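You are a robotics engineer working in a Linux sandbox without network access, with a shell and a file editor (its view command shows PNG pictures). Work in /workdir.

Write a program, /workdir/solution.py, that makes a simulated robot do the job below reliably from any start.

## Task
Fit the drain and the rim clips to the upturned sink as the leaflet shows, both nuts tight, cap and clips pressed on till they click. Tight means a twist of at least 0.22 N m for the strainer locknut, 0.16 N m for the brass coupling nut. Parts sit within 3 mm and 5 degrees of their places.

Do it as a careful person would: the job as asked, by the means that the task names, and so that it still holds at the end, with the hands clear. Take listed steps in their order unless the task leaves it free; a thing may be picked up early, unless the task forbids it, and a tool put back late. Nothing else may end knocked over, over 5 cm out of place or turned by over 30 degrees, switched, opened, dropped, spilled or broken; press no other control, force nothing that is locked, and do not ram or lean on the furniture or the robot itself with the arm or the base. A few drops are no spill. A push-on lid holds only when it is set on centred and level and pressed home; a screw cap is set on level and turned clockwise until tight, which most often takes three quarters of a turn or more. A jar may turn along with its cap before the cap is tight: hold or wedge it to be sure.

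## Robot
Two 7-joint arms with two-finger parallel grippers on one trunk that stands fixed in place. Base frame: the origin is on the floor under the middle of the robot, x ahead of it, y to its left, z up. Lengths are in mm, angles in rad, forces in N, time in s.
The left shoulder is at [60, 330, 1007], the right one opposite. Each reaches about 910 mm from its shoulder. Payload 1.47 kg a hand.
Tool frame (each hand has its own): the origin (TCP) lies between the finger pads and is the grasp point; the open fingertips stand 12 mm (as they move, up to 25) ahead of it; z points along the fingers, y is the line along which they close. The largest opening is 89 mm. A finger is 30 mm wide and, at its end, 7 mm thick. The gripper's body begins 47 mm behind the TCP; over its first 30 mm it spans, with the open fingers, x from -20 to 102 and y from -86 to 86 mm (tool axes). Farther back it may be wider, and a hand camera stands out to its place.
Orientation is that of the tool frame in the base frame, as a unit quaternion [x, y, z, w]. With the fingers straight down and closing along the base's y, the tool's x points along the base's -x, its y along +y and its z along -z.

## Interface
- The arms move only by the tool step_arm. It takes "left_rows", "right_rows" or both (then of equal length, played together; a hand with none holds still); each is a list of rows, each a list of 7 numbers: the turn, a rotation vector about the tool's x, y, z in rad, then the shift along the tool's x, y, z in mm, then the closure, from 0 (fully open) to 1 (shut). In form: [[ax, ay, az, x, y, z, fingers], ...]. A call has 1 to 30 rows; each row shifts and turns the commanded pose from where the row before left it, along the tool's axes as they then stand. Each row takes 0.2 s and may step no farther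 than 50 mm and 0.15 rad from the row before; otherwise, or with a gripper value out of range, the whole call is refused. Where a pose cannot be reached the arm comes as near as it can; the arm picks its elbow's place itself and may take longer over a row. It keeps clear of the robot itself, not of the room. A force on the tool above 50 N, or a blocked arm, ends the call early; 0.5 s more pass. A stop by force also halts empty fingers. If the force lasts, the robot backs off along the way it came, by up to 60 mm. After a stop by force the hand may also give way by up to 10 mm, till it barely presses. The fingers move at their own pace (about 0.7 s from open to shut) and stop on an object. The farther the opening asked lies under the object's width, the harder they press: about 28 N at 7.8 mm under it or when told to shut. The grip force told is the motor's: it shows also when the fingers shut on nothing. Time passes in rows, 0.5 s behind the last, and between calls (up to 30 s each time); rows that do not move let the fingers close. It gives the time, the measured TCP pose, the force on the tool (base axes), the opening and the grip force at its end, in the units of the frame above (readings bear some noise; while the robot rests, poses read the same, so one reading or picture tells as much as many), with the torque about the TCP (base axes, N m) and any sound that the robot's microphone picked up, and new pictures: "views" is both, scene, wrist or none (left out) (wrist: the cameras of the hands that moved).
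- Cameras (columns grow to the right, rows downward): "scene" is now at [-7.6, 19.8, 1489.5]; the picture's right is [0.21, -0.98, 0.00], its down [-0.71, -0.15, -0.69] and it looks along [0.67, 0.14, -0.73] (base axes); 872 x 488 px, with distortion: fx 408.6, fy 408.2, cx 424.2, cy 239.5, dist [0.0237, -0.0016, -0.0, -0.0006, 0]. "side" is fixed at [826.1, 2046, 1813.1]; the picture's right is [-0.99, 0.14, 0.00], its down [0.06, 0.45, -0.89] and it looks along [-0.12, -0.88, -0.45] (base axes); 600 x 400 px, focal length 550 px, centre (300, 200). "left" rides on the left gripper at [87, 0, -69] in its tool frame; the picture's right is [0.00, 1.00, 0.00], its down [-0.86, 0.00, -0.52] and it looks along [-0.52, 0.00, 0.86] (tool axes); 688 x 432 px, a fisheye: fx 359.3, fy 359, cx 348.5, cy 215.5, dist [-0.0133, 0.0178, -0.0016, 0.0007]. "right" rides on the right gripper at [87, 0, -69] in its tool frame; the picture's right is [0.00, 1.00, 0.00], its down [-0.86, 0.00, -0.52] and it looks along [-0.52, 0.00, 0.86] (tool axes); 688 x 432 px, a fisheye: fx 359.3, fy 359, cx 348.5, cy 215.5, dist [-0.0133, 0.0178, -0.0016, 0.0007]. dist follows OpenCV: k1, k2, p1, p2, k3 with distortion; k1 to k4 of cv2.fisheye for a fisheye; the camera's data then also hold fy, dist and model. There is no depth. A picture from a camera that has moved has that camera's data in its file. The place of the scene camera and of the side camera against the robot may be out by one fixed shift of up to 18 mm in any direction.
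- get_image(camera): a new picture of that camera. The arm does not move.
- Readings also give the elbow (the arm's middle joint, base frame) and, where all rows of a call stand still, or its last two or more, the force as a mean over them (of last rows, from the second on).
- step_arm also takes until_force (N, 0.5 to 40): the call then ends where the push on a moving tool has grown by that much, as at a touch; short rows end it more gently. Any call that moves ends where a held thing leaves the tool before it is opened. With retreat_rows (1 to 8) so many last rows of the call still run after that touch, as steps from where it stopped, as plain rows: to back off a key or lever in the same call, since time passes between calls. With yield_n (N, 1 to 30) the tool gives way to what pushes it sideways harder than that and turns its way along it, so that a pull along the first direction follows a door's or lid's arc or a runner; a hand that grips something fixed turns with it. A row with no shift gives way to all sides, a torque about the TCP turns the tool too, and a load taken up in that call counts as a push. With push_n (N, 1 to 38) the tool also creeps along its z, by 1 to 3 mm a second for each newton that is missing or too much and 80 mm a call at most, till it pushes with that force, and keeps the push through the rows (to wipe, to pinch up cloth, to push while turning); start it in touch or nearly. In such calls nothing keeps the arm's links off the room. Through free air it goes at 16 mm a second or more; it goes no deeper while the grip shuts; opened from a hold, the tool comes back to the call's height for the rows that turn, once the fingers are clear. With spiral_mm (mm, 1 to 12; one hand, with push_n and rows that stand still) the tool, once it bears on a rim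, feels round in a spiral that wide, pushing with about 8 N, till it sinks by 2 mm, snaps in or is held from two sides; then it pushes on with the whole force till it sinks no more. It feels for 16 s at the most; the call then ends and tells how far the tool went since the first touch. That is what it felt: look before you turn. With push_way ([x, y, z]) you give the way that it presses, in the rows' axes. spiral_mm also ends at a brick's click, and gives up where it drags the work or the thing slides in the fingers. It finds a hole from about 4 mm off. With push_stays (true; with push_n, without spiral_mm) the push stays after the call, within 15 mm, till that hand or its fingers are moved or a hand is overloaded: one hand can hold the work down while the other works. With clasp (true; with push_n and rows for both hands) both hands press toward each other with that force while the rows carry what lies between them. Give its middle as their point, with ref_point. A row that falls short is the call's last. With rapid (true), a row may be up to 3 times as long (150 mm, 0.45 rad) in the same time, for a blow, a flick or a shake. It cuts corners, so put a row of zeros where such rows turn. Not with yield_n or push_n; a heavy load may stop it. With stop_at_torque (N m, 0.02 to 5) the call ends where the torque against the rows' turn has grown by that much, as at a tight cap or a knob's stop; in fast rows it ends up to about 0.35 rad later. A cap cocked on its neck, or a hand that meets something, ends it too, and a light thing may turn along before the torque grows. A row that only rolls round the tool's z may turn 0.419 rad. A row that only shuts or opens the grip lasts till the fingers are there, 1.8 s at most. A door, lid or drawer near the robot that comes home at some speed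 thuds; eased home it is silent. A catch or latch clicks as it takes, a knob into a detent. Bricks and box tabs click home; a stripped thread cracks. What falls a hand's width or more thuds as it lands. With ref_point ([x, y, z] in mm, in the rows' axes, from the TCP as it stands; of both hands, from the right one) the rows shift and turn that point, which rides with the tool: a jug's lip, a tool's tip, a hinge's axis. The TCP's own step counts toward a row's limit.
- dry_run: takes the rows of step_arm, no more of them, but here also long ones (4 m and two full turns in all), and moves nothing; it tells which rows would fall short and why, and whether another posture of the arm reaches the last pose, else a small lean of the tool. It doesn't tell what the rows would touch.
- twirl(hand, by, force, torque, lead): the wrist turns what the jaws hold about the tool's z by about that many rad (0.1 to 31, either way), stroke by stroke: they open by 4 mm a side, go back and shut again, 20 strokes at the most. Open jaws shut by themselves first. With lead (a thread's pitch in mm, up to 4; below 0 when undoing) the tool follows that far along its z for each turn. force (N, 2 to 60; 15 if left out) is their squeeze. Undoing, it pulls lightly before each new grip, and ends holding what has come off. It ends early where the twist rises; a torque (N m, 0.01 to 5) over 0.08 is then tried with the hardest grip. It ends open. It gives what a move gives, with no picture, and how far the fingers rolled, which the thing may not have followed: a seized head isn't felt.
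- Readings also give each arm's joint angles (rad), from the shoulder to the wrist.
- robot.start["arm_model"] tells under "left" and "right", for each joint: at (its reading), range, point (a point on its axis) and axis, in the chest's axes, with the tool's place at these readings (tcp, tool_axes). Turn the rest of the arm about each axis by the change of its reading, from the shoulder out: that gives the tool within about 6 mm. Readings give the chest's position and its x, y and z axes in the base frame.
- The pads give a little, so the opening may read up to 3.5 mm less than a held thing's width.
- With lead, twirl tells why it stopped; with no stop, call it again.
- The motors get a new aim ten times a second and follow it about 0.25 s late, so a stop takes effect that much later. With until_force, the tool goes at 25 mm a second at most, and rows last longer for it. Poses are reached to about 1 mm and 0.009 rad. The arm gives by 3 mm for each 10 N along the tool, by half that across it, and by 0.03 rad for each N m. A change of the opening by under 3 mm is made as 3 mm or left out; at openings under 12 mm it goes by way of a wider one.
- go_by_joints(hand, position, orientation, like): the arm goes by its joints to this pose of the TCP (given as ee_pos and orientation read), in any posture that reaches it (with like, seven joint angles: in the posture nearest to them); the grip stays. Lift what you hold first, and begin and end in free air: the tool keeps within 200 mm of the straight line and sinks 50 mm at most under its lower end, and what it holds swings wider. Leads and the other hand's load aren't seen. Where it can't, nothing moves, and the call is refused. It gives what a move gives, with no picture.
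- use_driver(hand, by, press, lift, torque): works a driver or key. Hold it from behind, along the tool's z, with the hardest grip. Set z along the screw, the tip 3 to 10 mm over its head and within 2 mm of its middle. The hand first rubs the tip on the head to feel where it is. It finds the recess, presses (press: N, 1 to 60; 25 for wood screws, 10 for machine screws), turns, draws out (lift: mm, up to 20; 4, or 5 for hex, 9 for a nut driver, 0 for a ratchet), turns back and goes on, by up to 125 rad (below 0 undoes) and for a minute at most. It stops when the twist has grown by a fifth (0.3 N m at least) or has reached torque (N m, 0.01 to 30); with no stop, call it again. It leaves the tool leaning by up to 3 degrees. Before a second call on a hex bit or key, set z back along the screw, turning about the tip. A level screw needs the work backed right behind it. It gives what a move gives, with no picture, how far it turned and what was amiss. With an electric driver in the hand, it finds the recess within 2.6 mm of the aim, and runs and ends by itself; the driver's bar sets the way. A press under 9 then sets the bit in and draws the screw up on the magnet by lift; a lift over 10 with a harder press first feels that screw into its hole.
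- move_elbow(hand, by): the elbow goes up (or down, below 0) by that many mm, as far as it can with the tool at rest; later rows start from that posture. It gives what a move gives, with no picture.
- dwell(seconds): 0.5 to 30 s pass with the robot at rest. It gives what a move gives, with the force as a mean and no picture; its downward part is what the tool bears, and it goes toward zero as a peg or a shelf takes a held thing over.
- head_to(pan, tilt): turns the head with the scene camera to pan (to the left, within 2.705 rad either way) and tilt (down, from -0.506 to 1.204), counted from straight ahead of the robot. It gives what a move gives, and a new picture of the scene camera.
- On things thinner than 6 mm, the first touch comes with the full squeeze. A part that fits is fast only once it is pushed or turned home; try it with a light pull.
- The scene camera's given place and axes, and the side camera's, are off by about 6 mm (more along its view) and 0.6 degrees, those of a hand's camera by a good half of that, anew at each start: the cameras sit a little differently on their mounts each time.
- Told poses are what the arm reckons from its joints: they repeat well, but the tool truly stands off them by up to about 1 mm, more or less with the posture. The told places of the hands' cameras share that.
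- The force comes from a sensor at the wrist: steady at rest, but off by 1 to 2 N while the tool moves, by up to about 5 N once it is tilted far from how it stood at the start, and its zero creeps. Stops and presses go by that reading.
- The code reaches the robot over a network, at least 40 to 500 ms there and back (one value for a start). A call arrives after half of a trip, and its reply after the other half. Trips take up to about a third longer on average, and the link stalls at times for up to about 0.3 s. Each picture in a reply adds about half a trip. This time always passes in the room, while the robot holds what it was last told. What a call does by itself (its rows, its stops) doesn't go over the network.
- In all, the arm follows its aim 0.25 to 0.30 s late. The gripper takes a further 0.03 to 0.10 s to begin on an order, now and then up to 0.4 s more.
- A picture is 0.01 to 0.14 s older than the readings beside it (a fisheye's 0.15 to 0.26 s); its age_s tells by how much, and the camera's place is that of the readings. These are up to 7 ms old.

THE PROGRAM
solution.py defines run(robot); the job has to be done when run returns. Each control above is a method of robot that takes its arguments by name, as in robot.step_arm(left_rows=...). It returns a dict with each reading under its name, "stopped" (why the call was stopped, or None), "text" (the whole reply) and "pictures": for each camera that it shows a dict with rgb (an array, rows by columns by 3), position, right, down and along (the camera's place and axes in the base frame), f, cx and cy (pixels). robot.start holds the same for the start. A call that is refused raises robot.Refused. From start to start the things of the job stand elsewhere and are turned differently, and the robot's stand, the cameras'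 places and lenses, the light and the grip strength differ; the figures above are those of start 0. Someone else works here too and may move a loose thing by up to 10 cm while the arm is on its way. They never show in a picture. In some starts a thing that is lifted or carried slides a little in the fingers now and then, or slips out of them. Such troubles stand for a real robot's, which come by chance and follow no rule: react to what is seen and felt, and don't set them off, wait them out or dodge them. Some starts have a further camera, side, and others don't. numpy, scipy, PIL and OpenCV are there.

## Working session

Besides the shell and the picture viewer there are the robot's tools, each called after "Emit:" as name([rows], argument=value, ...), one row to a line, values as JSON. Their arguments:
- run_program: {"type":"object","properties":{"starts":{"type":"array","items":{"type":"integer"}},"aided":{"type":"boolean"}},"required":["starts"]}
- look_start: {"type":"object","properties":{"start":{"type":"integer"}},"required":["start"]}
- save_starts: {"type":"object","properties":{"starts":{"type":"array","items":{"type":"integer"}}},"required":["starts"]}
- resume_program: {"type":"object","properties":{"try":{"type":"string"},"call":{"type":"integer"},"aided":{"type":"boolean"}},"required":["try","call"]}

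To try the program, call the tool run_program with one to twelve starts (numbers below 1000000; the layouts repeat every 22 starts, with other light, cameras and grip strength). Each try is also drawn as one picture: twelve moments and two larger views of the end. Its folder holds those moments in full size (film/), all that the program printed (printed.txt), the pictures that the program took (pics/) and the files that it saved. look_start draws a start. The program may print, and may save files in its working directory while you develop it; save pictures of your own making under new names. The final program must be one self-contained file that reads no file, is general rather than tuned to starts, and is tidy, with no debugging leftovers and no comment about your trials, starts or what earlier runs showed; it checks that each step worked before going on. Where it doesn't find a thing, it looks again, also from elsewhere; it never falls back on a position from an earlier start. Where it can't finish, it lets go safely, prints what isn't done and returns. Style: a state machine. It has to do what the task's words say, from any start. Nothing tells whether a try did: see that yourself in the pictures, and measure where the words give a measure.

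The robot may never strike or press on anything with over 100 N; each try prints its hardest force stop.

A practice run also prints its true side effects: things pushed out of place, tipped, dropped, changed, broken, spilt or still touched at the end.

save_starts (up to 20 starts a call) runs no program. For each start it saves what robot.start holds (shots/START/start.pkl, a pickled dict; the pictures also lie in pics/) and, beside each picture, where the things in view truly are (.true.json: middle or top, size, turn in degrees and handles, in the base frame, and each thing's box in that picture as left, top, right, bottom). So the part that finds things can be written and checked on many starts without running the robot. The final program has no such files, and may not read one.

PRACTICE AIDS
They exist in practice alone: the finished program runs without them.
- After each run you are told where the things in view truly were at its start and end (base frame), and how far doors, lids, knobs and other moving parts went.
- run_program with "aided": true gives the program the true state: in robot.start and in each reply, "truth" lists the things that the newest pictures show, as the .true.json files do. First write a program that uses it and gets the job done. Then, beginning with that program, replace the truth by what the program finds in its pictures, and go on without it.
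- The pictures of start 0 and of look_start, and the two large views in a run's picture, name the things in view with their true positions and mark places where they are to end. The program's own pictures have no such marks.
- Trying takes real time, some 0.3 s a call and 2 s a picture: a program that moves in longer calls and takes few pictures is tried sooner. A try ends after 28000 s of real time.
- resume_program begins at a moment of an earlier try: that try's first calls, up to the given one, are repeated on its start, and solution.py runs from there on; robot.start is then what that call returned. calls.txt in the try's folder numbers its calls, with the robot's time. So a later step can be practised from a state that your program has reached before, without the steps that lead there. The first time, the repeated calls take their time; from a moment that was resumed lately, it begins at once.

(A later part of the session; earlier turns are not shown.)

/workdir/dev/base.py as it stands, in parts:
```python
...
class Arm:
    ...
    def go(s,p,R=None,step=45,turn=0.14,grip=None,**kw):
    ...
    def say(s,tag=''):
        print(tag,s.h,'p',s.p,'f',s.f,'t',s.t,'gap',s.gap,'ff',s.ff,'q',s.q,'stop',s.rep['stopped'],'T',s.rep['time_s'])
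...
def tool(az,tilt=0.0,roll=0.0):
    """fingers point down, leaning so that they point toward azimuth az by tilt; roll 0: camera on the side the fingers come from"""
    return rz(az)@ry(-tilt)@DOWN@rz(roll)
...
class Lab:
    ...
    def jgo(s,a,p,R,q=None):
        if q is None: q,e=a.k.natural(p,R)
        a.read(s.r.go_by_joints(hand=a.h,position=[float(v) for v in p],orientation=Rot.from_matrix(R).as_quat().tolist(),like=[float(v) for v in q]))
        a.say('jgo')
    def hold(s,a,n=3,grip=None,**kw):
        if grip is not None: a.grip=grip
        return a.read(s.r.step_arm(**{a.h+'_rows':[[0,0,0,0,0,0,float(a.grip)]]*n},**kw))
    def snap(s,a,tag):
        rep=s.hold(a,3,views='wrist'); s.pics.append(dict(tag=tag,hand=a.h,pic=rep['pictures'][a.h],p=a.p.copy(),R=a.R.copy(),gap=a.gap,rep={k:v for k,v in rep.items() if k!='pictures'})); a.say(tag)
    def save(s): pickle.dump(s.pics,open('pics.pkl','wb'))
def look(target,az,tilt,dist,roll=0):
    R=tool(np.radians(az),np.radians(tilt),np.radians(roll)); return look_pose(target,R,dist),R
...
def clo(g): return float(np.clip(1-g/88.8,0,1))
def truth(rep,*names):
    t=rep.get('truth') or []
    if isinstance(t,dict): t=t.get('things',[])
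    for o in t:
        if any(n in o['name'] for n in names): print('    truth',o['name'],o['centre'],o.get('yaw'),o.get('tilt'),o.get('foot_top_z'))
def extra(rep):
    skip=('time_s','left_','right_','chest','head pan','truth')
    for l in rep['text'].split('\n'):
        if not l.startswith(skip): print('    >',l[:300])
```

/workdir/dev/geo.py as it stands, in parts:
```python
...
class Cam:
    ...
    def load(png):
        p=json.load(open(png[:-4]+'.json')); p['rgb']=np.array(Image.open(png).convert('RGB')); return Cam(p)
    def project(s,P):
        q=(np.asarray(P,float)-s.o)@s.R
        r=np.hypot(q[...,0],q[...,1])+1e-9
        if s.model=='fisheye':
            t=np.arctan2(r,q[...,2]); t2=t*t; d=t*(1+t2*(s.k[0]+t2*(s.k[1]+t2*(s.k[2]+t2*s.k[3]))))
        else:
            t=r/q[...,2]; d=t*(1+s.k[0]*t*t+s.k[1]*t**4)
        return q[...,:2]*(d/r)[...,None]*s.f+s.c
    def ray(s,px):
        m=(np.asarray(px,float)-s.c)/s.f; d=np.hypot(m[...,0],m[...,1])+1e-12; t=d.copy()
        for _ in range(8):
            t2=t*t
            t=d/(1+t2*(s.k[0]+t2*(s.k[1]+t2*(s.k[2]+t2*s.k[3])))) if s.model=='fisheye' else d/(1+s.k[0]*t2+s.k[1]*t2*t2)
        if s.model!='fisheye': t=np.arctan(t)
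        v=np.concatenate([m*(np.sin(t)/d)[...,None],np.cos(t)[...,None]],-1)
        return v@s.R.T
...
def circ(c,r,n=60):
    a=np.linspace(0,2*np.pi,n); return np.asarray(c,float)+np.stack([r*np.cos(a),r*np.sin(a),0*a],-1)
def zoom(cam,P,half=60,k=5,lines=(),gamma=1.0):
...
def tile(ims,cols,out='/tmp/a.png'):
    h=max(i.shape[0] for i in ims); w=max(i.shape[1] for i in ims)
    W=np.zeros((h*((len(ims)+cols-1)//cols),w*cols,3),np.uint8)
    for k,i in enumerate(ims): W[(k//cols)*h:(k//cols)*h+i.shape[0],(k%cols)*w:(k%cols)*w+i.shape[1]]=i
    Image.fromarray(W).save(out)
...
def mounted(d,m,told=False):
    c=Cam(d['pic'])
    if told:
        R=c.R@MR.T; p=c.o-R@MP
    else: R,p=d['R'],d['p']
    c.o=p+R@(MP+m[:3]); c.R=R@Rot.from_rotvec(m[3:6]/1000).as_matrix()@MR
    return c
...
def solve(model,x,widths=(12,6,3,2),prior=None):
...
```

```bash
cd /workdir; R=$(ls -d runs/* | tail -1); cut -c1-260 $R/printed.txt | sed 's/ q \[[^]]*\]//'
```

```text
jgo right p [ 450.  -330.7 1050.2] f [-0.1  0.4  0. ] t [-0.05 -0.01  0.  ] gap 88.8 ff 0.0 stop None T 1.8
jgo left p [ 519.9  329.3 1000.1] f [-0.2 -0.3 -0.3] t [ 0.04 -0.03  0.  ] gap 88.8 ff 0.0 stop None T 5.8
down left p [590.8 344.1 777.2] f [-0.2  0.  -0.1] t [ 0.01 -0.03  0.  ] gap 73.9 ff 0.0 stop None T 10.7
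    > left joints allow a turn about the tool's z of: [3.665, -3.665]
grip gasket left p [590.8 344.1 777.1] f [-0.2  0.  -0.3] t [ 0.   -0.03  0.  ] gap 57.1 ff 0.9 stop None T 13.7
    truth rubber drain gasket [590.0, 345.0, 762.0] -90.0 0 [760.0, 764.0]
over gasket left p [708.8 127.9 917.2] f [-0.1  0.1 -0.3] t [-0.02 -0.01  0.  ] gap 56.8 ff 0.1 stop None T 20.8
    truth rubber drain gasket [588.0, 345.0, 762.0] -89.0 0 [760.0, 764.0]
    > left joints allow a turn about the tool's z of: [3.665, -2.967]
on gasket left p [709.7 128.8 874.8] f [-0.3 -0.1 -0.1] t [ 0.02 -0.04  0.  ] gap 56.8 ff 0.1 stop None T 25.6
    truth rubber drain gasket [588.0, 345.0, 762.0] -89.0 0 [760.0, 764.0]
    > left joints allow a turn about the tool's z of: [3.665, -2.967]
left gasket left p [709.5 130.3 943.8] f [-0.2 -0.3 -0.3] t [ 0.04 -0.04  0.  ] gap 71.9 ff 0.1 stop None T 31.7
    truth rubber drain gasket [588.0, 345.0, 762.0] -89.0 0 [760.0, 764.0]
down left p [589.  435.9 776.9] f [-0.2 -0.1 -0.2] t [ 0.02 -0.02  0.  ] gap 74.9 ff 0.1 stop None T 38.5
    > left joints allow a turn about the tool's z of: [3.491, -3.84]
grip fiber left p [589.1 435.9 777. ] f [-0.2 -0.2 -0.1] t [ 0.02 -0.04  0.  ] gap 60.1 ff 17.8 stop None T 41.7
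    truth fiber friction ring [590.0, 437.0, 761.0] -90.0 0 [760.0, 763.0]
over fiber left p [709.5 130.4 916.5] f [-0.3 -0.3 -0.3] t [ 0.05 -0.05  0.  ] gap 60.1 ff 18.1 stop None T 49.4
    truth fiber friction ring [711.0, 131.0, 901.0] -90.0 0 [899.0, 902.0]
    > left joints allow a turn about the tool's z of: [3.665, -2.967]
on fiber left p [709.7 129.6 874.4] f [-0.4  0.  -0.4] t [ 0.01 -0.06  0.  ] gap 60.1 ff 18.1 stop None T 54.1
    truth fiber friction ring [711.0, 130.0, 859.0] -90.0 1 [857.0, 860.0]
    > left joints allow a turn about the tool's z of: [3.665, -2.967]
left fiber left p [709.3 128.8 945.2] f [-0.3  0.1 -0.2] t [-0.01 -0.03  0.  ] gap 71.9 ff 0.0 stop None T 58.8
    truth fiber friction ring [711.0, 130.0, 853.0] -90.0 0 [852.0, 854.0]
down left p [684.6 344.2 782.2] f [-0.3  0.1 -0.1] t [-0.01 -0.04  0.  ] gap 71.9 ff 0.1 stop None T 66.9
    > left joints allow a turn about the tool's z of: [3.491, -3.491]
grip locknut left p [684.6 344.2 782.3] f [-0.1  0.1  0.1] t [-0.02 -0.04  0.01] gap 59.1 ff 24.1 stop None T 69.7
    truth strainer locknut [685.0, 345.0, 767.0] -90.0 0 [760.0, 773.0]
over locknut left p [709.7 129.6 923.5] f [-0.4  0.  -1. ] t [ 0.   -0.06  0.  ] gap 59.1 ff 23.9 stop None T 76.6
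    truth strainer locknut [710.0, 130.0, 908.0] -91.0 0 [901.0, 914.0]
    > left joints allow a turn about the tool's z of: [3.665, -2.967]
    > stopped in row 11 (left hand): the force on the tool changed by as much as was asked; the commanded pose now lies on the row's line, as far along as the tool got
on locknut left p [709.1 129.6 889.5] f [-0.5  0.1 -0.2] t [ 0.   -0.05  0.  ] gap 59.1 ff 23.5 stop None T 81.3
    truth strainer locknut [710.0, 130.0, 874.0] -90.0 0 [867.0, 880.0]
    > fingers rolled: 12.008
    > strokes: 5
twirl left p [707.9 129.3 886.2] f [-0.6 -0.4 -0.2] t [ 0.05 -0.08  0.  ] gap 73.6 ff 0.1 stop None T 122.5
tw left p [707.9 129.3 886.2] f [-0.6 -0.3 -0.4] t [ 0.04 -0.08  0.  ] gap 73.6 ff 0.1 stop None T 124.0
    truth strainer locknut [709.0, 131.0, 870.0] -58.0 0 [863.0, 876.0]
    > fingers rolled: 12.008
    > strokes: 5
twirl left p [708.2 130.8 883.8] f [-0.2 -0.3 -0.4] t [ 0.04 -0.03  0.  ] gap 73.6 ff 0.0 stop None T 173.5
tw left p [708.1 130.8 883.8] f [-0.3 -0.2 -0.5] t [ 0.04 -0.04  0.  ] gap 73.6 ff 0.1 stop None T 175.0
    truth strainer locknut [709.0, 131.0, 865.0] -25.0 0 [859.0, 872.0]
    > fingers rolled: 0.698
    > strokes: 2
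    > stopped: the twist at the wrist rose to the torque asked for
twirl left p [708.  130.5 884. ] f [-0.4 -0.3 -0.5] t [ 0.04 -0.05  0.  ] gap 73.6 ff 0.1 stop the twist at the wrist rose to the torque asked for T 190.1
tw left p [708.  130.5 884. ] f [-0.5 -0.4 -0.4] t [ 0.05 -0.06  0.  ] gap 73.6 ff 0.0 stop None T 191.6
    truth strainer locknut [709.0, 131.0, 865.0] -89.0 0 [858.0, 871.0]
```

```bash
cd /workdir; cat > dev/show.py <<'E'
import sys,pickle,glob; sys.path.insert(0,'/workdir/dev')
from geo import *
run=sys.argv[1]; run=sorted(glob.glob('/workdir/runs/'+run+'*'))[-1]
D=pickle.load(open(run+'/pics.pkl','rb'))
idx=[int(a) for a in sys.argv[2].split(',')] if len(sys.argv)>2 and sys.argv[2]!='all' else range(len(D))
sc=float(sys.argv[3]) if len(sys.argv)>3 else 1; cols=int(sys.argv[4]) if len(sys.argv)>4 else 3
ims=[]
for i in idx:
    im=D[i]['pic']['rgb'][110:432,130:560]; im=(255*(im/255.)**0.75).astype(np.uint8)
    im=cv2.resize(im,None,fx=sc,fy=sc,interpolation=cv2.INTER_CUBIC)[::-1,::-1].copy(); cv2.putText(im,f"{i} {D[i]['tag']}",(5,15),0,0.5,(255,255,0),1); ims.append(im)
tile(ims,cols)
E
python3 dev/show.py 006 0,1,4,5,6,7,8,10,13 1.2
```

```text
(no output)
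```

View /tmp/a.png

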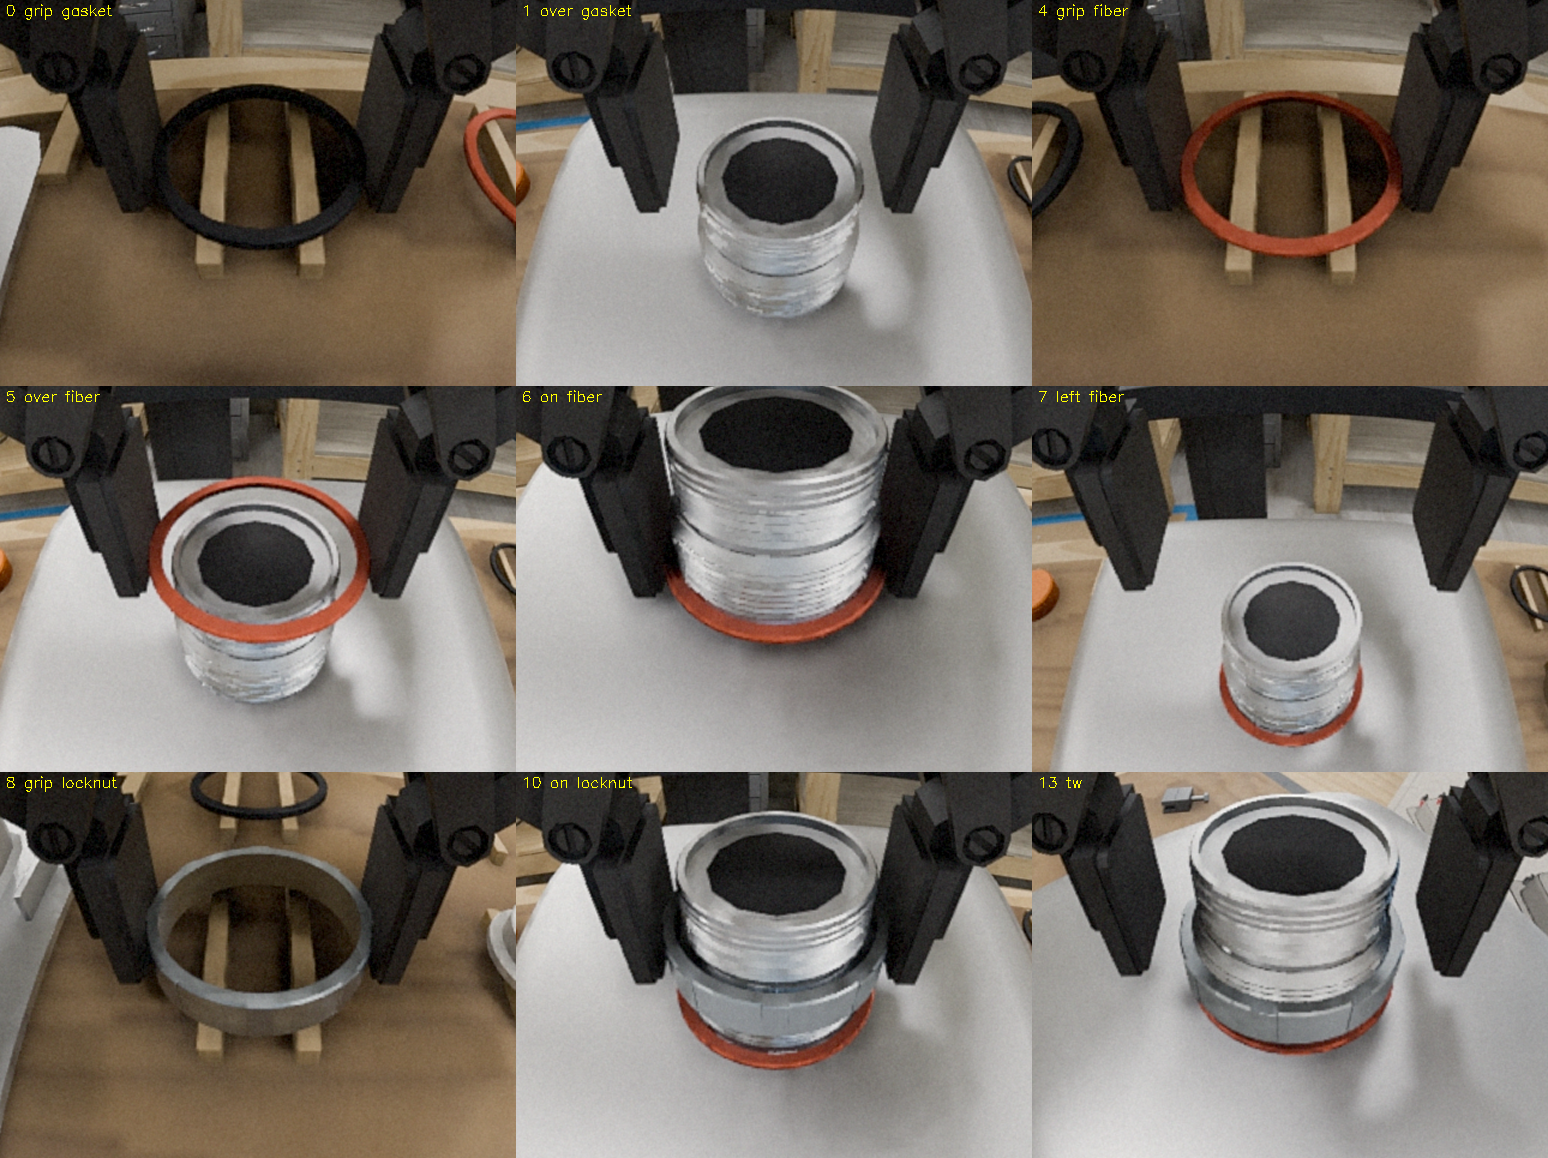

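```bash
cd /workdir; cat > dev/e4.py <<'E'
d=np.radians
def expA(B):
    L=B.L; T=tool(d(180)); B.jgo(L,[540,345,950],T); xy=(589.6,344.3); dr=(709.5,129.5)
    L.go([*xy,820],T,grip=clo(72)); L.go([*xy,777.5],T,step=20)
    for g in (55,52,48):
        B.hold(L,1,clo(g)); L.say('g')
        L.go([*xy,797],T,step=4); B.snap(L,'lift%d'%g); truth(L.rep,'gasket')
        t=[o for o in L.rep['truth'] if 'gasket' in o['name']] if isinstance(L.rep['truth'],list) else []
        if t and t[0]['centre'][2]>772: break
        L.go([*xy,777.5],T,step=10)
    L.go([*xy,940],T,step=15); L.go([*dr,940],T,step=30); L.go([*dr,920],T); B.snap(L,'over'); truth(L.rep,'gasket')
    L.go([*dr,900],T,step=4,until_force=3); B.snap(L,'on'); truth(L.rep,'gasket')
    B.hold(L,1,clo(72)); B.snap(L,'open'); truth(L.rep,'gasket')
def expB(B):
    L,R=B.L,B.R; T=tool(d(180))
    B.jgo(R,[560,-200,980],T)
    R.go([685,-85,880],T,grip=clo(60)); R.go([685,-85,800],T,step=20); R.go([685,-85,776],T,step=2,until_force=4); R.say('palm'); extra(R.rep)
    R.go([685,-85,880],T,step=30); R.go([640,-270,800],T,grip=1.0);  R.go([640,-270,765],T,step=2,until_force=4); B.hold(R,2); R.say('tip'); R.go([600,-270,900],T,grip=0)
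def expC(B):
    R=B.R; T=tool(d(90),d(60),np.pi); c=np.array([685,-177,752.])
    B.jgo(R,[560,-260,950],tool(d(-90)))
    R.go(*look(c+[0,0,20],-10,35,130)); B.snap(R,'clip')
    R.go([600,-260,950],tool(d(-90)))
    off=np.array([0,0,19])-T[:,2]*14
    R.go(c+off-T[:,2]*30+[0,0,60],T,grip=clo(50)); R.go(c+off-T[:,2]*30,T,step=20); R.go(c+off,T,step=10); B.hold(R,1,1.0); B.snap(R,'held'); truth(R.rep,'clip')
    R.go(c+off+[0,0,40],T,step=20); R.go(np.array([652,-40,792])+off,T); R.go(np.array([652,0,771])+off,T,step=20); B.snap(R,'over'); truth(R.rep,'clip')
    for f in (4,10,15):
        R.go(np.array([652,0,742])+off,T,step=1.5,until_force=f); extra(R.rep); B.hold(R,2); print('bottom at',R.p-off); R.say('push')
    B.snap(R,'pushed'); truth(R.rep,'clip')
    B.hold(R,1,clo(45)); R.go(R.p-T[:,2]*40,T,step=20); B.snap(R,'left'); truth(R.rep,'clip')
def run(robot):
    B=Lab(robot); x=robot.start['left_ee_pos'][0]
    try: {367:expA,379:expB,332:expC}[round(x)](B)
    finally: B.save()
E
cat dev/base.py dev/e4.py > solution.py
```

```text
(no output)
```

Emit:
run_program(starts=[0,1,7], aided=true)

```text
start 0: the program ran to its end; ended at 41 s after 23 calls; force stops 0; side effects: none; picture: runs/007_start0/film.png
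truly, at the start (base frame, mm): rubber drain gasket middle [590.0, 345.0, 762.0], turned -90.0 degrees; fiber friction ring middle [590.0, 437.0, 761.0], turned -90.0 degrees; flanged tailpiece washer middle [685.0, 437.0, 766.0], turned -90.0 degrees; chrome tailpiece middle [764.0, -78.0, 789.0], turned -62.0 degrees; strainer locknut middle [685.0, 345.0, 766.0], turned -90.0 degrees; brass coupling nut middle [590.0, -177.0, 760.0], turned -90.0 degrees; pipe dust cap middle [590.0, -85.0, 760.0], turned -90.0 degrees; sink rim clip middle [779.0, 425.0, 759.0], turned -31.0 degrees; sink rim clip middle [570.0, 562.0, 759.0], turned 90.0 degrees; sink rim clip middle [705.0, -292.0, 759.0], turned -113.0 degrees; sink rim clip middle [765.0, -134.0, 759.0], turned 110.0 degrees; upturned bar sink middle [710.0, 130.0, 824.0], turned -90.0 degrees; sink kit board middle [710.0, 130.0, 750.0], turned -90.0 degrees
truly, at the end (base frame, mm): rubber drain gasket middle [590.0, 345.0, 762.0], turned -89.0 degrees; fiber friction ring middle [590.0, 437.0, 761.0], turned -90.0 degrees; flanged tailpiece washer middle [685.0, 437.0, 766.0], turned -90.0 degrees; chrome tailpiece middle [764.0, -78.0, 789.0], turned -62.0 degrees; strainer locknut middle [685.0, 345.0, 766.0], turned -90.0 degrees; brass coupling nut middle [590.0, -177.0, 760.0], turned -90.0 degrees; pipe dust cap middle [590.0, -85.0, 760.0], turned -90.0 degrees; sink rim clip middle [779.0, 425.0, 759.0], turned -31.0 degrees; sink rim clip middle [571.0, 562.0, 759.0], turned 90.0 degrees; sink rim clip middle [705.0, -292.0, 759.0], turned -113.0 degrees; sink rim clip middle [765.0, -135.0, 759.0], turned 110.0 degrees; upturned bar sink middle [710.0, 130.0, 824.0], turned -90.0 degrees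; sink kit board middle [710.0, 130.0, 750.0], turned -90.0 degrees; sink leaflet middle [1008.0, 103.0, 873.0], turned -92.0 degrees
jgo left p [540.6 344.6 950.2] f [-0.1 -0.1 -0.5] t [ 0.02 -0.02  0.  ] gap 88.8 ff 0.1 q [-0.18  0.06  0.15  2.02 -0.01  1.06 -0.02] stop None T 4.0
g left p [589.8 344.6 778. ] f [-0.2 -0.2  0.1] t [ 0.01 -0.03  0.  ] gap 55.4 ff 0.4 q [-0.14  0.47  0.12  2.   -0.09  0.68  0.03] stop None T 8.6
lift55 left p [590.  343.7 797. ] f [ 0.  -0.1 -0.5] t [ 0.02  0.   -0.01] gap 54.8 ff 0.0 q [-0.15  0.43  0.13  1.99 -0.07  0.71  0.03] stop None T 12.0
    truth rubber drain gasket [590.0, 345.0, 762.0] -89.0 0 [760.0, 764.0]
g left p [590.  344.7 786.1] f [-8.1 -0.4 16.2] t [-0.08  0.21  0.  ] gap 53.5 ff 5.2 q [-0.14  0.46  0.12  2.   -0.09  0.69  0.02] stop None T 14.8
lift52 left p [589.4 344.5 788.6] f [ 0.  -0.1 -0.5] t [0.01 0.   0.  ] gap 51.5 ff 0.0 q [-0.14  0.45  0.12  1.99 -0.08  0.71  0.03] stop None T 17.8
    truth rubber drain gasket [590.0, 345.0, 762.0] -89.0 0 [760.0, 764.0]
g left p [590.2 344.5 786.8] f [-9.8 -0.3 18.3] t [ 0.01  0.19 -0.02] gap 49.5 ff 6.2 q [-0.14  0.46  0.12  1.99 -0.08  0.7   0.03] stop None T 20.6
lift48 left p [589.3 344.2 787.1] f [-0.1  0.  -0.1] t [ 0.   -0.02 -0.01] gap 47.2 ff 0.1 q [-0.14  0.45  0.12  2.   -0.08  0.7   0.03] stop None T 23.5
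    truth rubber drain gasket [590.0, 345.0, 762.0] -89.0 0 [760.0, 764.0]
over left p [709.3 130.  921.1] f [-0.1  0.1 -0.2] t [-0.01 -0.01  0.  ] gap 47.2 ff 0.1 q [ 0.21  0.84  0.18  0.95 -0.14  1.36  0.35] stop None T 33.5
    truth rubber drain gasket [590.0, 345.0, 762.0] -89.0 0 [760.0, 764.0]
on left p [709.  129.6 900.2] f [ 0.   0.  -0.3] t [0. 0. 0.] gap 47.2 ff 0.2 q [ 0.2   0.84  0.18  1.   -0.14  1.31  0.36] stop None T 37.2
    truth rubber drain gasket [590.0, 345.0, 762.0] -89.0 0 [760.0, 764.0]
open left p [709.  129.6 900.2] f [-0.1  0.1 -0.3] t [-0.02 -0.02  0.  ] gap 72.3 ff 0.0 q [ 0.2   0.84  0.18  1.   -0.14  1.31  0.36] stop None T 40.2
    truth rubber drain gasket [590.0, 345.0, 762.0] -89.0 0 [760.0, 764.0]

start 1: the program ran to its end; ended at 25 s after 9 calls; force stops 0; side effects: none; picture: runs/007_start1/film.png
truly, at the start (base frame, mm): rubber drain gasket middle [590.0, 345.0, 762.0], turned -90.0 degrees; fiber friction ring middle [590.0, 437.0, 761.0], turned -90.0 degrees; flanged tailpiece washer middle [685.0, 437.0, 766.0], turned -90.0 degrees; chrome tailpiece middle [685.0, -85.0, 789.0], turned -90.0 degrees; strainer locknut middle [685.0, 345.0, 766.0], turned -90.0 degrees; brass coupling nut middle [590.0, -177.0, 760.0], turned -90.0 degrees; pipe dust cap middle [590.0, -85.0, 760.0], turned -90.0 degrees; sink rim clip middle [686.0, 512.0, 759.0], turned 148.0 degrees; sink rim clip middle [669.0, 540.0, 759.0], turned -41.0 degrees; sink rim clip middle [763.0, -219.0, 759.0], turned -35.0 degrees; sink rim clip middle [762.0, -116.0, 759.0], turned -154.0 degrees
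truly, at the end (base frame, mm): rubber drain gasket middle [590.0, 345.0, 762.0], turned -90.0 degrees; fiber friction ring middle [590.0, 437.0, 761.0], turned -90.0 degrees; flanged tailpiece washer middle [685.0, 437.0, 766.0], turned -90.0 degrees; chrome tailpiece middle [739.0, -202.0, 772.0], turned -19.0 degrees; strainer locknut middle [685.0, 345.0, 766.0], turned -90.0 degrees; brass coupling nut middle [589.0, -177.0, 760.0], turned -90.0 degrees; pipe dust cap middle [590.0, -85.0, 760.0], turned -90.0 degrees; sink rim clip middle [686.0, 512.0, 759.0], turned 148.0 degrees; sink rim clip middle [669.0, 540.0, 759.0], turned -41.0 degrees; sink rim clip middle [775.0, -220.0, 759.0], turned -20.0 degrees; sink rim clip middle [762.0, -116.0, 759.0], turned -154.0 degrees; upturned bar sink middle [710.0, 130.0, 824.0], turned -90.0 degrees; care kit leaflet middle [754.0, -332.0, 538.0], turned -90.0 degrees; sink kit board middle [710.0, 130.0, 750.0], turned -90.0 degrees
jgo right p [ 559.7 -200.2  979.6] f [ 0.  -0.2  0. ] t [0.03 0.01 0.  ] gap 88.7 ff 0.1 q [ 0.24  0.15  0.02  1.82 -0.01  1.18  0.26] stop None T 3.5
palm right p [684.4 -86.4 774.4] f [0.1 0.1 0.4] t [-0.02  0.04 -0.01] gap 60.0 ff 0.1 q [ 0.37  0.93  0.    1.22 -0.    1.01  0.38] stop None T 12.4
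    > right joints allow a turn about the tool's z of: [2.967, -3.84]
tip right p [ 640.5 -270.2  777. ] f [0.  0.2 0.2] t [-0.02  0.01  0.01] gap 0.0 ff 21.9 q [ 0.13  0.62 -0.03  1.75  0.02  0.78  0.09] stop None T 22.8

start 7: the program ran to its end; ended at 35 s after 23 calls; force stops 0; side effects: none; picture: runs/007_start7/film.png
truly, at the start (base frame, mm): rubber drain gasket middle [590.0, 345.0, 762.0], turned -90.0 degrees; fiber friction ring middle [590.0, 437.0, 761.0], turned -90.0 degrees; flanged tailpiece washer middle [685.0, 437.0, 766.0], turned -90.0 degrees; chrome tailpiece middle [761.0, -115.0, 789.0], turned 142.0 degrees; strainer locknut middle [685.0, 345.0, 766.0], turned -90.0 degrees; brass coupling nut middle [590.0, -177.0, 760.0], turned -90.0 degrees; pipe dust cap middle [590.0, -85.0, 760.0], turned -90.0 degrees; sink rim clip middle [732.0, 426.0, 759.0], turned -159.0 degrees; sink rim clip middle [698.0, 561.0, 759.0], turned 101.0 degrees; sink rim clip middle [751.0, -214.0, 759.0], turned 168.0 degrees; sink rim clip middle [685.0, -177.0, 773.0], turned -90.0 degrees; upturned bar sink middle [710.0, 130.0, 824.0], turned -90.0 degrees
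truly, at the end (base frame, mm): rubber drain gasket middle [590.0, 345.0, 762.0], turned -90.0 degrees; fiber friction ring middle [590.0, 437.0, 761.0], turned -90.0 degrees; flanged tailpiece washer middle [685.0, 437.0, 766.0], turned -90.0 degrees; chrome tailpiece middle [761.0, -115.0, 789.0], turned 142.0 degrees; strainer locknut middle [685.0, 345.0, 766.0], turned -90.0 degrees; brass coupling nut middle [590.0, -177.0, 760.0], turned -90.0 degrees; pipe dust cap middle [590.0, -85.0, 760.0], turned -90.0 degrees; sink rim clip middle [732.0, 426.0, 759.0], turned -159.0 degrees; sink rim clip middle [698.0, 561.0, 759.0], turned 101.0 degrees; sink rim clip middle [751.0, -214.0, 759.0], turned 168.0 degrees; sink rim clip middle [652.0, 7.0, 785.0], turned -90.0 degrees; upturned bar sink middle [710.0, 130.0, 824.0], turned -90.0 degrees; sink kit board middle [710.0, 130.0, 750.0], turned -90.0 degrees; short toe kick middle [817.0, 27.0, 419.0], turned -90.0 degrees; sink leaflet middle [1055.0, 148.0, 873.0], turned -93.0 degrees; care kit leaflet middle [754.0, -332.0, 538.0], turned -90.0 degrees
   -0.01] gap 28.0 ff 28.0 q [-0.2   0.96  0.61  1.56  0.87  0.74 -2.11] stop None T 21.6
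    truth sink rim clip [732.0, 426.0, 759.0] -159.0 90 [752.0, 766.0]
    truth sink rim clip [698.0, 561.0, 759.0] 101.0 90 [752.0, 766.0]
    truth sink rim clip [751.0, -214.0, 759.0] 168.0 90 [752.0, 766.0]
    truth sink rim clip [652.0, 0.0, 791.0] -90.0 0 [770.0, 812.0]
    > right joints allow a turn about the tool's z of: [5.236, -1.92]
    > stopped in row 6 (right hand): the force on the tool changed by as much as was asked; the commanded pose now lies on the row's line, as far along as the tool got
bottom at [652.5    0.42 767.5 ]
push right p [652.5 -11.7 793.5] f [ 0.  -0.4  0. ] t [0.04 0.   0.  ] gap 28.0 ff 27.8 q [-0.2   0.98  0.61  1.55  0.87  0.74 -2.11] stop None T 24.5
    > right joints allow a turn about the tool's z of: [5.236, -1.92]
    > stopped in row 6 (right hand): the force on the tool changed by as much as was asked; the commanded pose now lies on the row's line, as far along as the tool got
bottom at [652.6    0.42 767.4 ]
push right p [652.6 -11.7 793.4] f [-0.1 -0.1  0. ] t [ 0.02  0.   -0.01] gap 28.0 ff 27.7 q [-0.2   0.98  0.61  1.55  0.87  0.74 -2.12] stop None T 27.4
    > right joints allow a turn about the tool's z of: [5.236, -1.92]
    > stopped in row 8 (right hand): the force on the tool changed by as much as was asked; the commanded pose now lies on the row's line, as far along as the tool got
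bottom at [652.3    0.62 767.5 ]
push right p [652.3 -11.5 793.5] f [ 0.  -0.1  0.2] t [ 0.03  0.   -0.01] gap 28.0 ff 27.9 q [-0.2   0.97  0.61  1.56  0.87  0.73 -2.11] stop None T 30.5
pushed right p [652.3 -11.5 793.5] f [ 0.  -0.2  0.2] t [ 0.01  0.   -0.01] gap 28.0 ff 27.7 q [-0.2   0.97  0.61  1.56  0.87  0.73 -2.11] stop None T 31.8
    truth sink rim clip [732.0, 426.0, 759.0] -159.0 90 [752.0, 766.0]
    truth sink rim clip [698.0, 561.0, 759.0] 101.0 90 [752.0, 766.0]
    truth sink rim clip [751.0, -214.0, 759.0] 168.0 90 [752.0, 766.0]
    truth sink rim clip [652.0, 0.0, 788.0] -90.0 1 [767.0, 809.0]
left right p [651.7 -46.2 813.1] f [ 0.  -0.1  0.1] t [0. 0. 0.] gap 45.2 ff 0.0 q [-0.27  0.91  0.61  1.6   0.86  0.8  -2.11] stop None T 35.3
    truth sink rim clip [732.0, 426.0, 759.0] -159.0 90 [752.0, 766.0]
    truth sink rim clip [698.0, 561.0, 759.0] 101.0 90 [752.0, 766.0]
    truth sink rim clip [751.0, -214.0, 759.0] 168.0 90 [752.0, 766.0]
    truth sink rim clip [652.0, 7.0, 785.0] -90.0 20 [763.0, 807.0]
```

```bash
cd /workdir; ls -l --time-style=full-iso runs/*/film.png | tail -3
```

```text
-rw-r--r-- 1 agent agent 1334285 1970-01-01 00:00:00.000000000 +0000 runs/007_start0/film.png
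-rw-r--r-- 1 agent agent 1243654 1970-01-01 00:00:00.000000000 +0000 runs/007_start1/film.png
-rw-r--r-- 1 agent agent 1330415 1970-01-01 00:00:00.000000000 +0000 runs/007_start7/film.png
```

```bash
cd /workdir; cat >> dev/geo.py <<'E'
lum=lambda im: im.mean(2)
def seg(a,b,n): 
    a,b=np.array(a,float),np.array(b,float); return a+(b-a)*np.linspace(0,1,n)[:,None],np.tile((b-a)/np.linalg.norm(b-a),(n,1))
def fing(g,zt=None,hw=14.77,th=7.62,dy=0.29):
    if zt is None: zt=np.sqrt(55**2-(g/2-8.3)**2)-30.9
    out=[]
    for s in(1,-1):
        y=s*(g/2+dy); yo=y+s*th
        for P,T in [seg([-hw,y,zt-28],[-hw,y,zt-4],12),seg([-hw+4,y,zt],[hw-4,y,zt],12),seg([hw,y+s*2.5,zt],[hw,yo-s*1.2,zt],5),seg([hw,yo,zt-2],[hw,yo,zt-10],6)]:
            out.append((P,T*s))
    return np.concatenate([o[0] for o in out]),np.concatenate([o[1] for o in out])
def tc(d,m):
    e=dict(d); e['p']=np.zeros(3); e['R']=np.eye(3); return mounted(e,m)
def calib(V):
    return solve(lambda x:[(tc(d,x),*fing(d['gap']),1,lum) for d in V],np.zeros(6),(22,12,6,3,2),prior=lambda x:x/np.array([30,30,30,20,20,20]))
def boxl(c,h,R=np.eye(3)):
    c=np.asarray(c,float); out=[]
    for k in range(3):
        i,j=(k+1)%3,(k+2)%3
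        for a in(-1,1):
            for b in(-1,1):
                p=np.zeros((5,3)); p[:,i]=a*h[i]; p[:,j]=b*h[j]; p[:,k]=np.linspace(-h[k],h[k],5); out.append(c+p@R.T)
    return out
E
cat > /tmp/t.py <<'E'
import sys,pickle; sys.path.insert(0,'dev')
from geo import *
D=pickle.load(open('runs/005_start0/pics.pkl','rb'))
mL,mR=pickle.load(open('dev/m0.pkl','rb'))
V=[d for d in D if d['tag']=='tab']
def model(x):
    x0,x1,y,z0,z1=x; out=[]
    for d in V:
        c=mounted(d,mL)
        for P,T in (seg([x0,y,z0+2],[x0,y,z1-2],6),seg([x1,y,z0+2],[x1,y,z1-2],6),seg([x0+3,y,z0],[x1-3,y,z0],10),seg([x0+3,y,z1],[x1-3,y,z1],10)): out.append((c,P,T))
    return out
x,e,n=solve(model,[635,669,259,754,766],(6,4,3,2)); print(x,e,n)
ims=[zoom(mounted(d,mL),[652,260,760.],50,5,boxl([(x[0]+x[1])/2,x[2]-1,(x[3]+x[4])/2],[(x[1]-x[0])/2,1,(x[4]-x[3])/2]),0.7)[::-1,::-1] for d in V]
D=pickle.load(open('runs/007_start7/pics.pkl','rb'))
m,e,n=calib(D[:1]); print(m,e,n)
for i,P in((0,[685,-177,772.]),(3,[652,0,772.]),(4,[652,3,775.])):
    ims.append(zoom(mounted(D[i],m),P,83,3,[],0.6)[::-1,::-1])
for i in (1,2,4): ims.append(np.array(Image.open(sorted(__import__('glob').glob('runs/007_start1/film/*'))[i*2+2]).convert('RGB').resize((500,280))))
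tile(ims,3)
E
python3 /tmp/t.py; ls runs/007_start1/film
```

```text
[634.55 668.33 258.25 752.91 766.26] 0.3355982027312245 78
[ 0.67  3.56  7.01  9.04 -7.55  2.56] 0.09654540509728214 74
00_0s.png
01_0s.png
02_6s.png
03_6s.png
04_6s.png
05_12s.png
06_12s.png
07_21s.png
08_21s.png
09_21s.png
10_25s.png
11_25s.png
```

View /tmp/a.png

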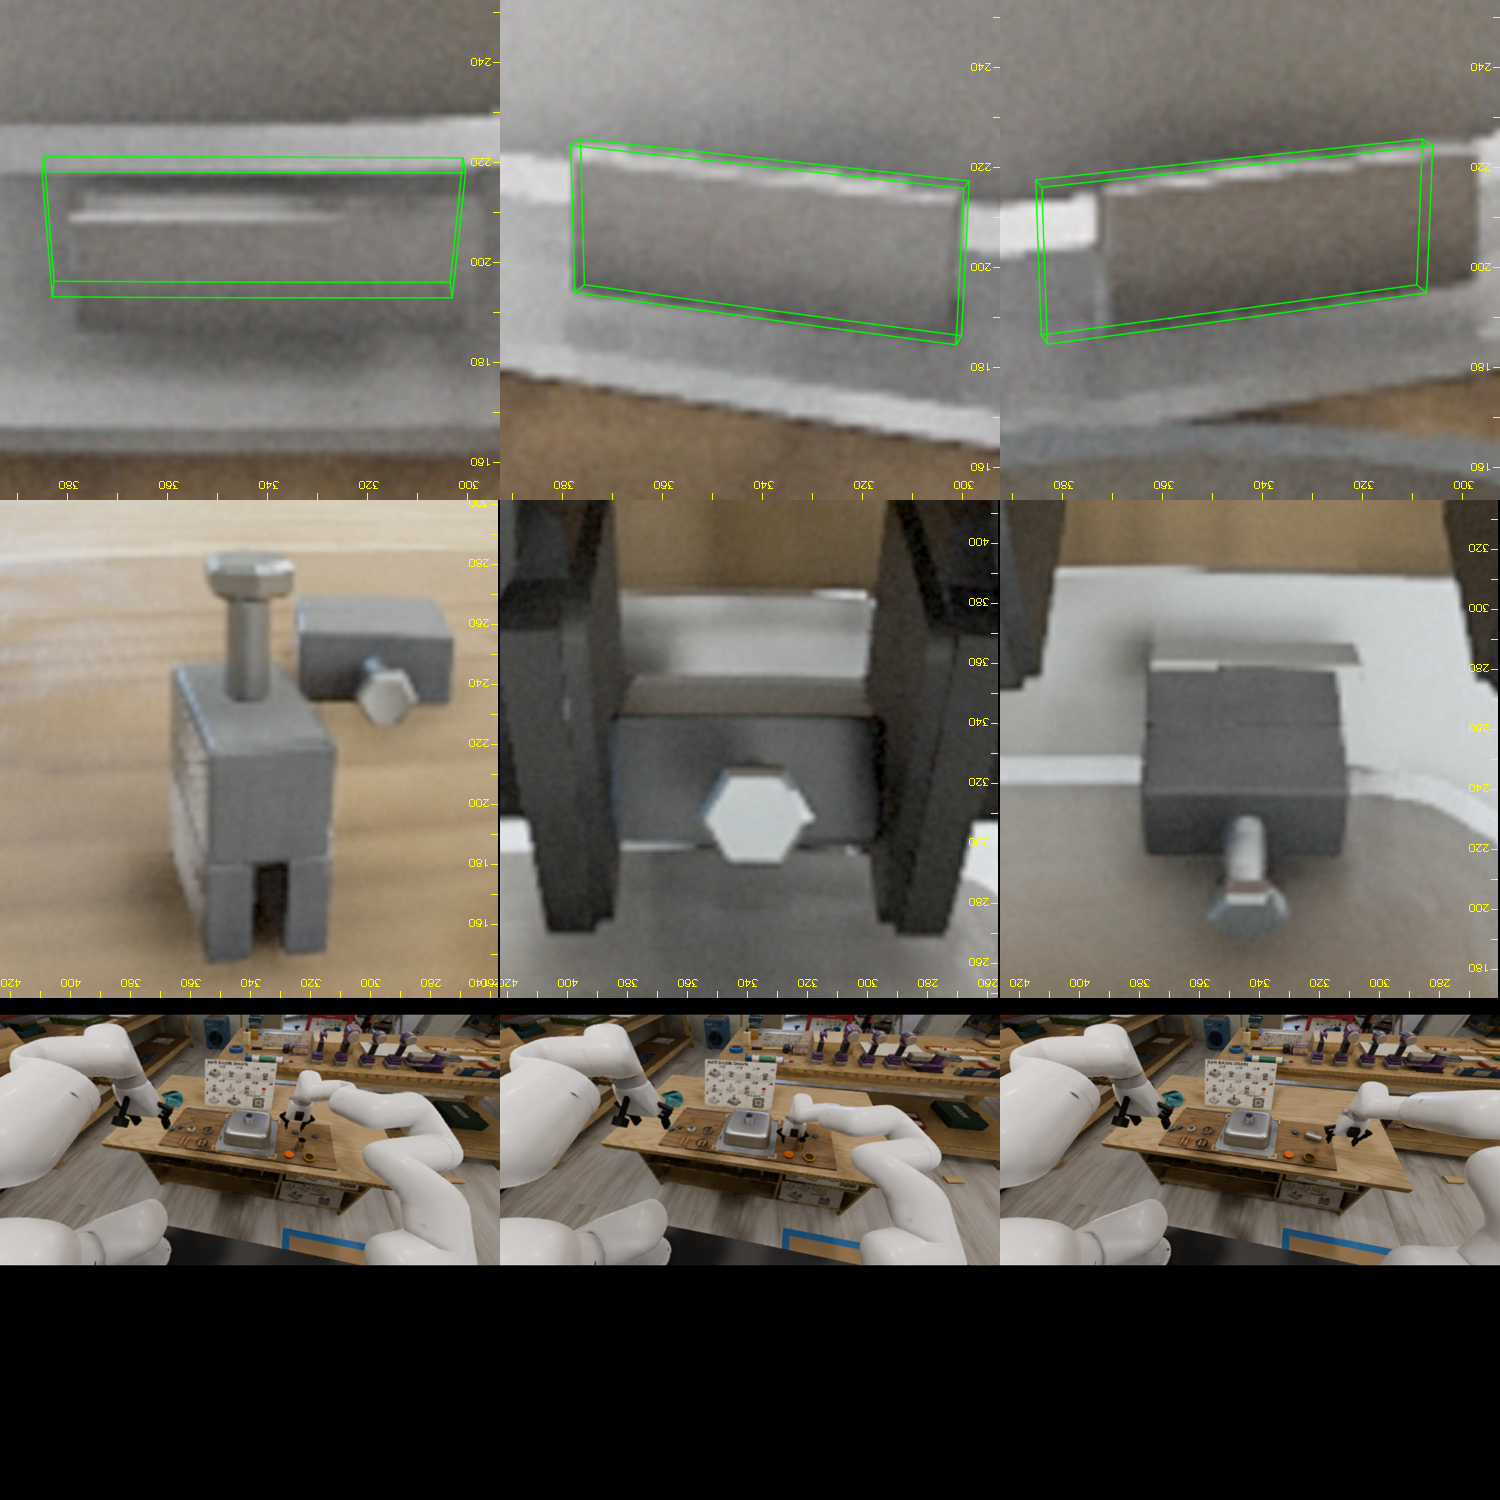

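```bash
cd /workdir; cat > /tmp/t.py <<'E'
import sys,pickle; sys.path.insert(0,'dev')
from geo import *
D=pickle.load(open('runs/005_start0/pics.pkl','rb'))
mL,mR=pickle.load(open('dev/m0.pkl','rb'))
V=[mounted(d,mL) for d in D if d['tag']=='tab']
def tri(obs):
    A=np.zeros((3,3));b=np.zeros(3)
    for c,px in obs:
        v=c.ray(np.array(px,float)); M=np.eye(3)-np.outer(v,v); A+=M; b+=M@c.o
    p=np.linalg.solve(A,b); return p,[np.round(c.project(p)-px,1) for c,px in obs]
def px(c,X,Y):
    o=c.project(np.array([652,260,760.])); x0,y0=int(o[0]-50),int(o[1]-50)
    return (x0+(499-X-2)/5,y0+(499-Y-2)/5)
for name,pts in dict(topfar=[(68,221),(570,154),(1108,195)],topnear=[(466,221),(960,204),(1480,150)],botfar=[(78,333),(573,288),(1110,338)],botnear=[(465,334),(958,337),(1478,286)]).items():
    print(name,tri([(c,px(c,X-500*i,Y)) for i,(c,(X,Y)) in enumerate(zip(V,pts))]))
def model(x):
    x0,x1,y,z0,z1=x; out=[]
    for c in V:
        for P,T in (seg([x0,y,z0+2],[x0,y,z1-2],6),seg([x1,y,z0+2],[x1,y,z1-2],6),seg([x0+3,y,z0],[x1-3,y,z0],10),seg([x0+3,y,z1],[x1-3,y,z1],10)): out.append((c,P,T))
    return out
print(solve(model,[633.5,665.5,263,754,766],(2,2)))
ims=[]
for c in V:
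    ims.append(zoom(c,[652,260,760.],110,3,boxl([649.5,262.4,760],[16,1,6])+[seg([580,276.4,752],[740,276.4,752],20)[0],seg([580,276.4,754],[740,276.4,754],20)[0],seg([610,244.4,754],[740,244.4,754],20)[0],seg([610,239.4,757],[740,239.4,757],20)[0]],0.7)[::-1,::-1])
D=pickle.load(open('runs/007_start7/pics.pkl','rb'))
m,e,n=calib(D[:1]); c=mounted(D[0],m)
ims.append(zoom(c,[685,-177,772.],82,4,boxl([684.7,-177,766],[14,7,14])+boxl([684.7,-177,758.5],[14,2,6.5])+[circ([684.7,-177,794],5.5),circ([684.7,-177,791],5.5),circ([684.7,-177,780],2.5)],0.6)[::-1,::-1])
tile(ims,2)
E
python3 /tmp/t.py
```

```text
topfar (array([665.18, 265.95, 767.76]), [array([-1. ,  0.6]), array([ 0.9, -0.7]), array([0.2, 0.2])])
topnear (array([634.07, 265.19, 767.35]), [array([-3. ,  0.8]), array([2.1, 0.4]), array([ 0.9, -1.1])])
botfar (array([665.19, 265.96, 756.23]), [array([-0.5,  0.7]), array([ 0.7, -0.8]), array([-0. ,  0.3])])
botnear (array([633.58, 265.55, 756.11]), [array([-2. ,  1.2]), array([ 2. , -1.2]), array([0.4, 0.1])])
(array([633.46, 665.72, 263.97, 755.44, 766.89]), np.float64(0.2895051219761079), 75)
```

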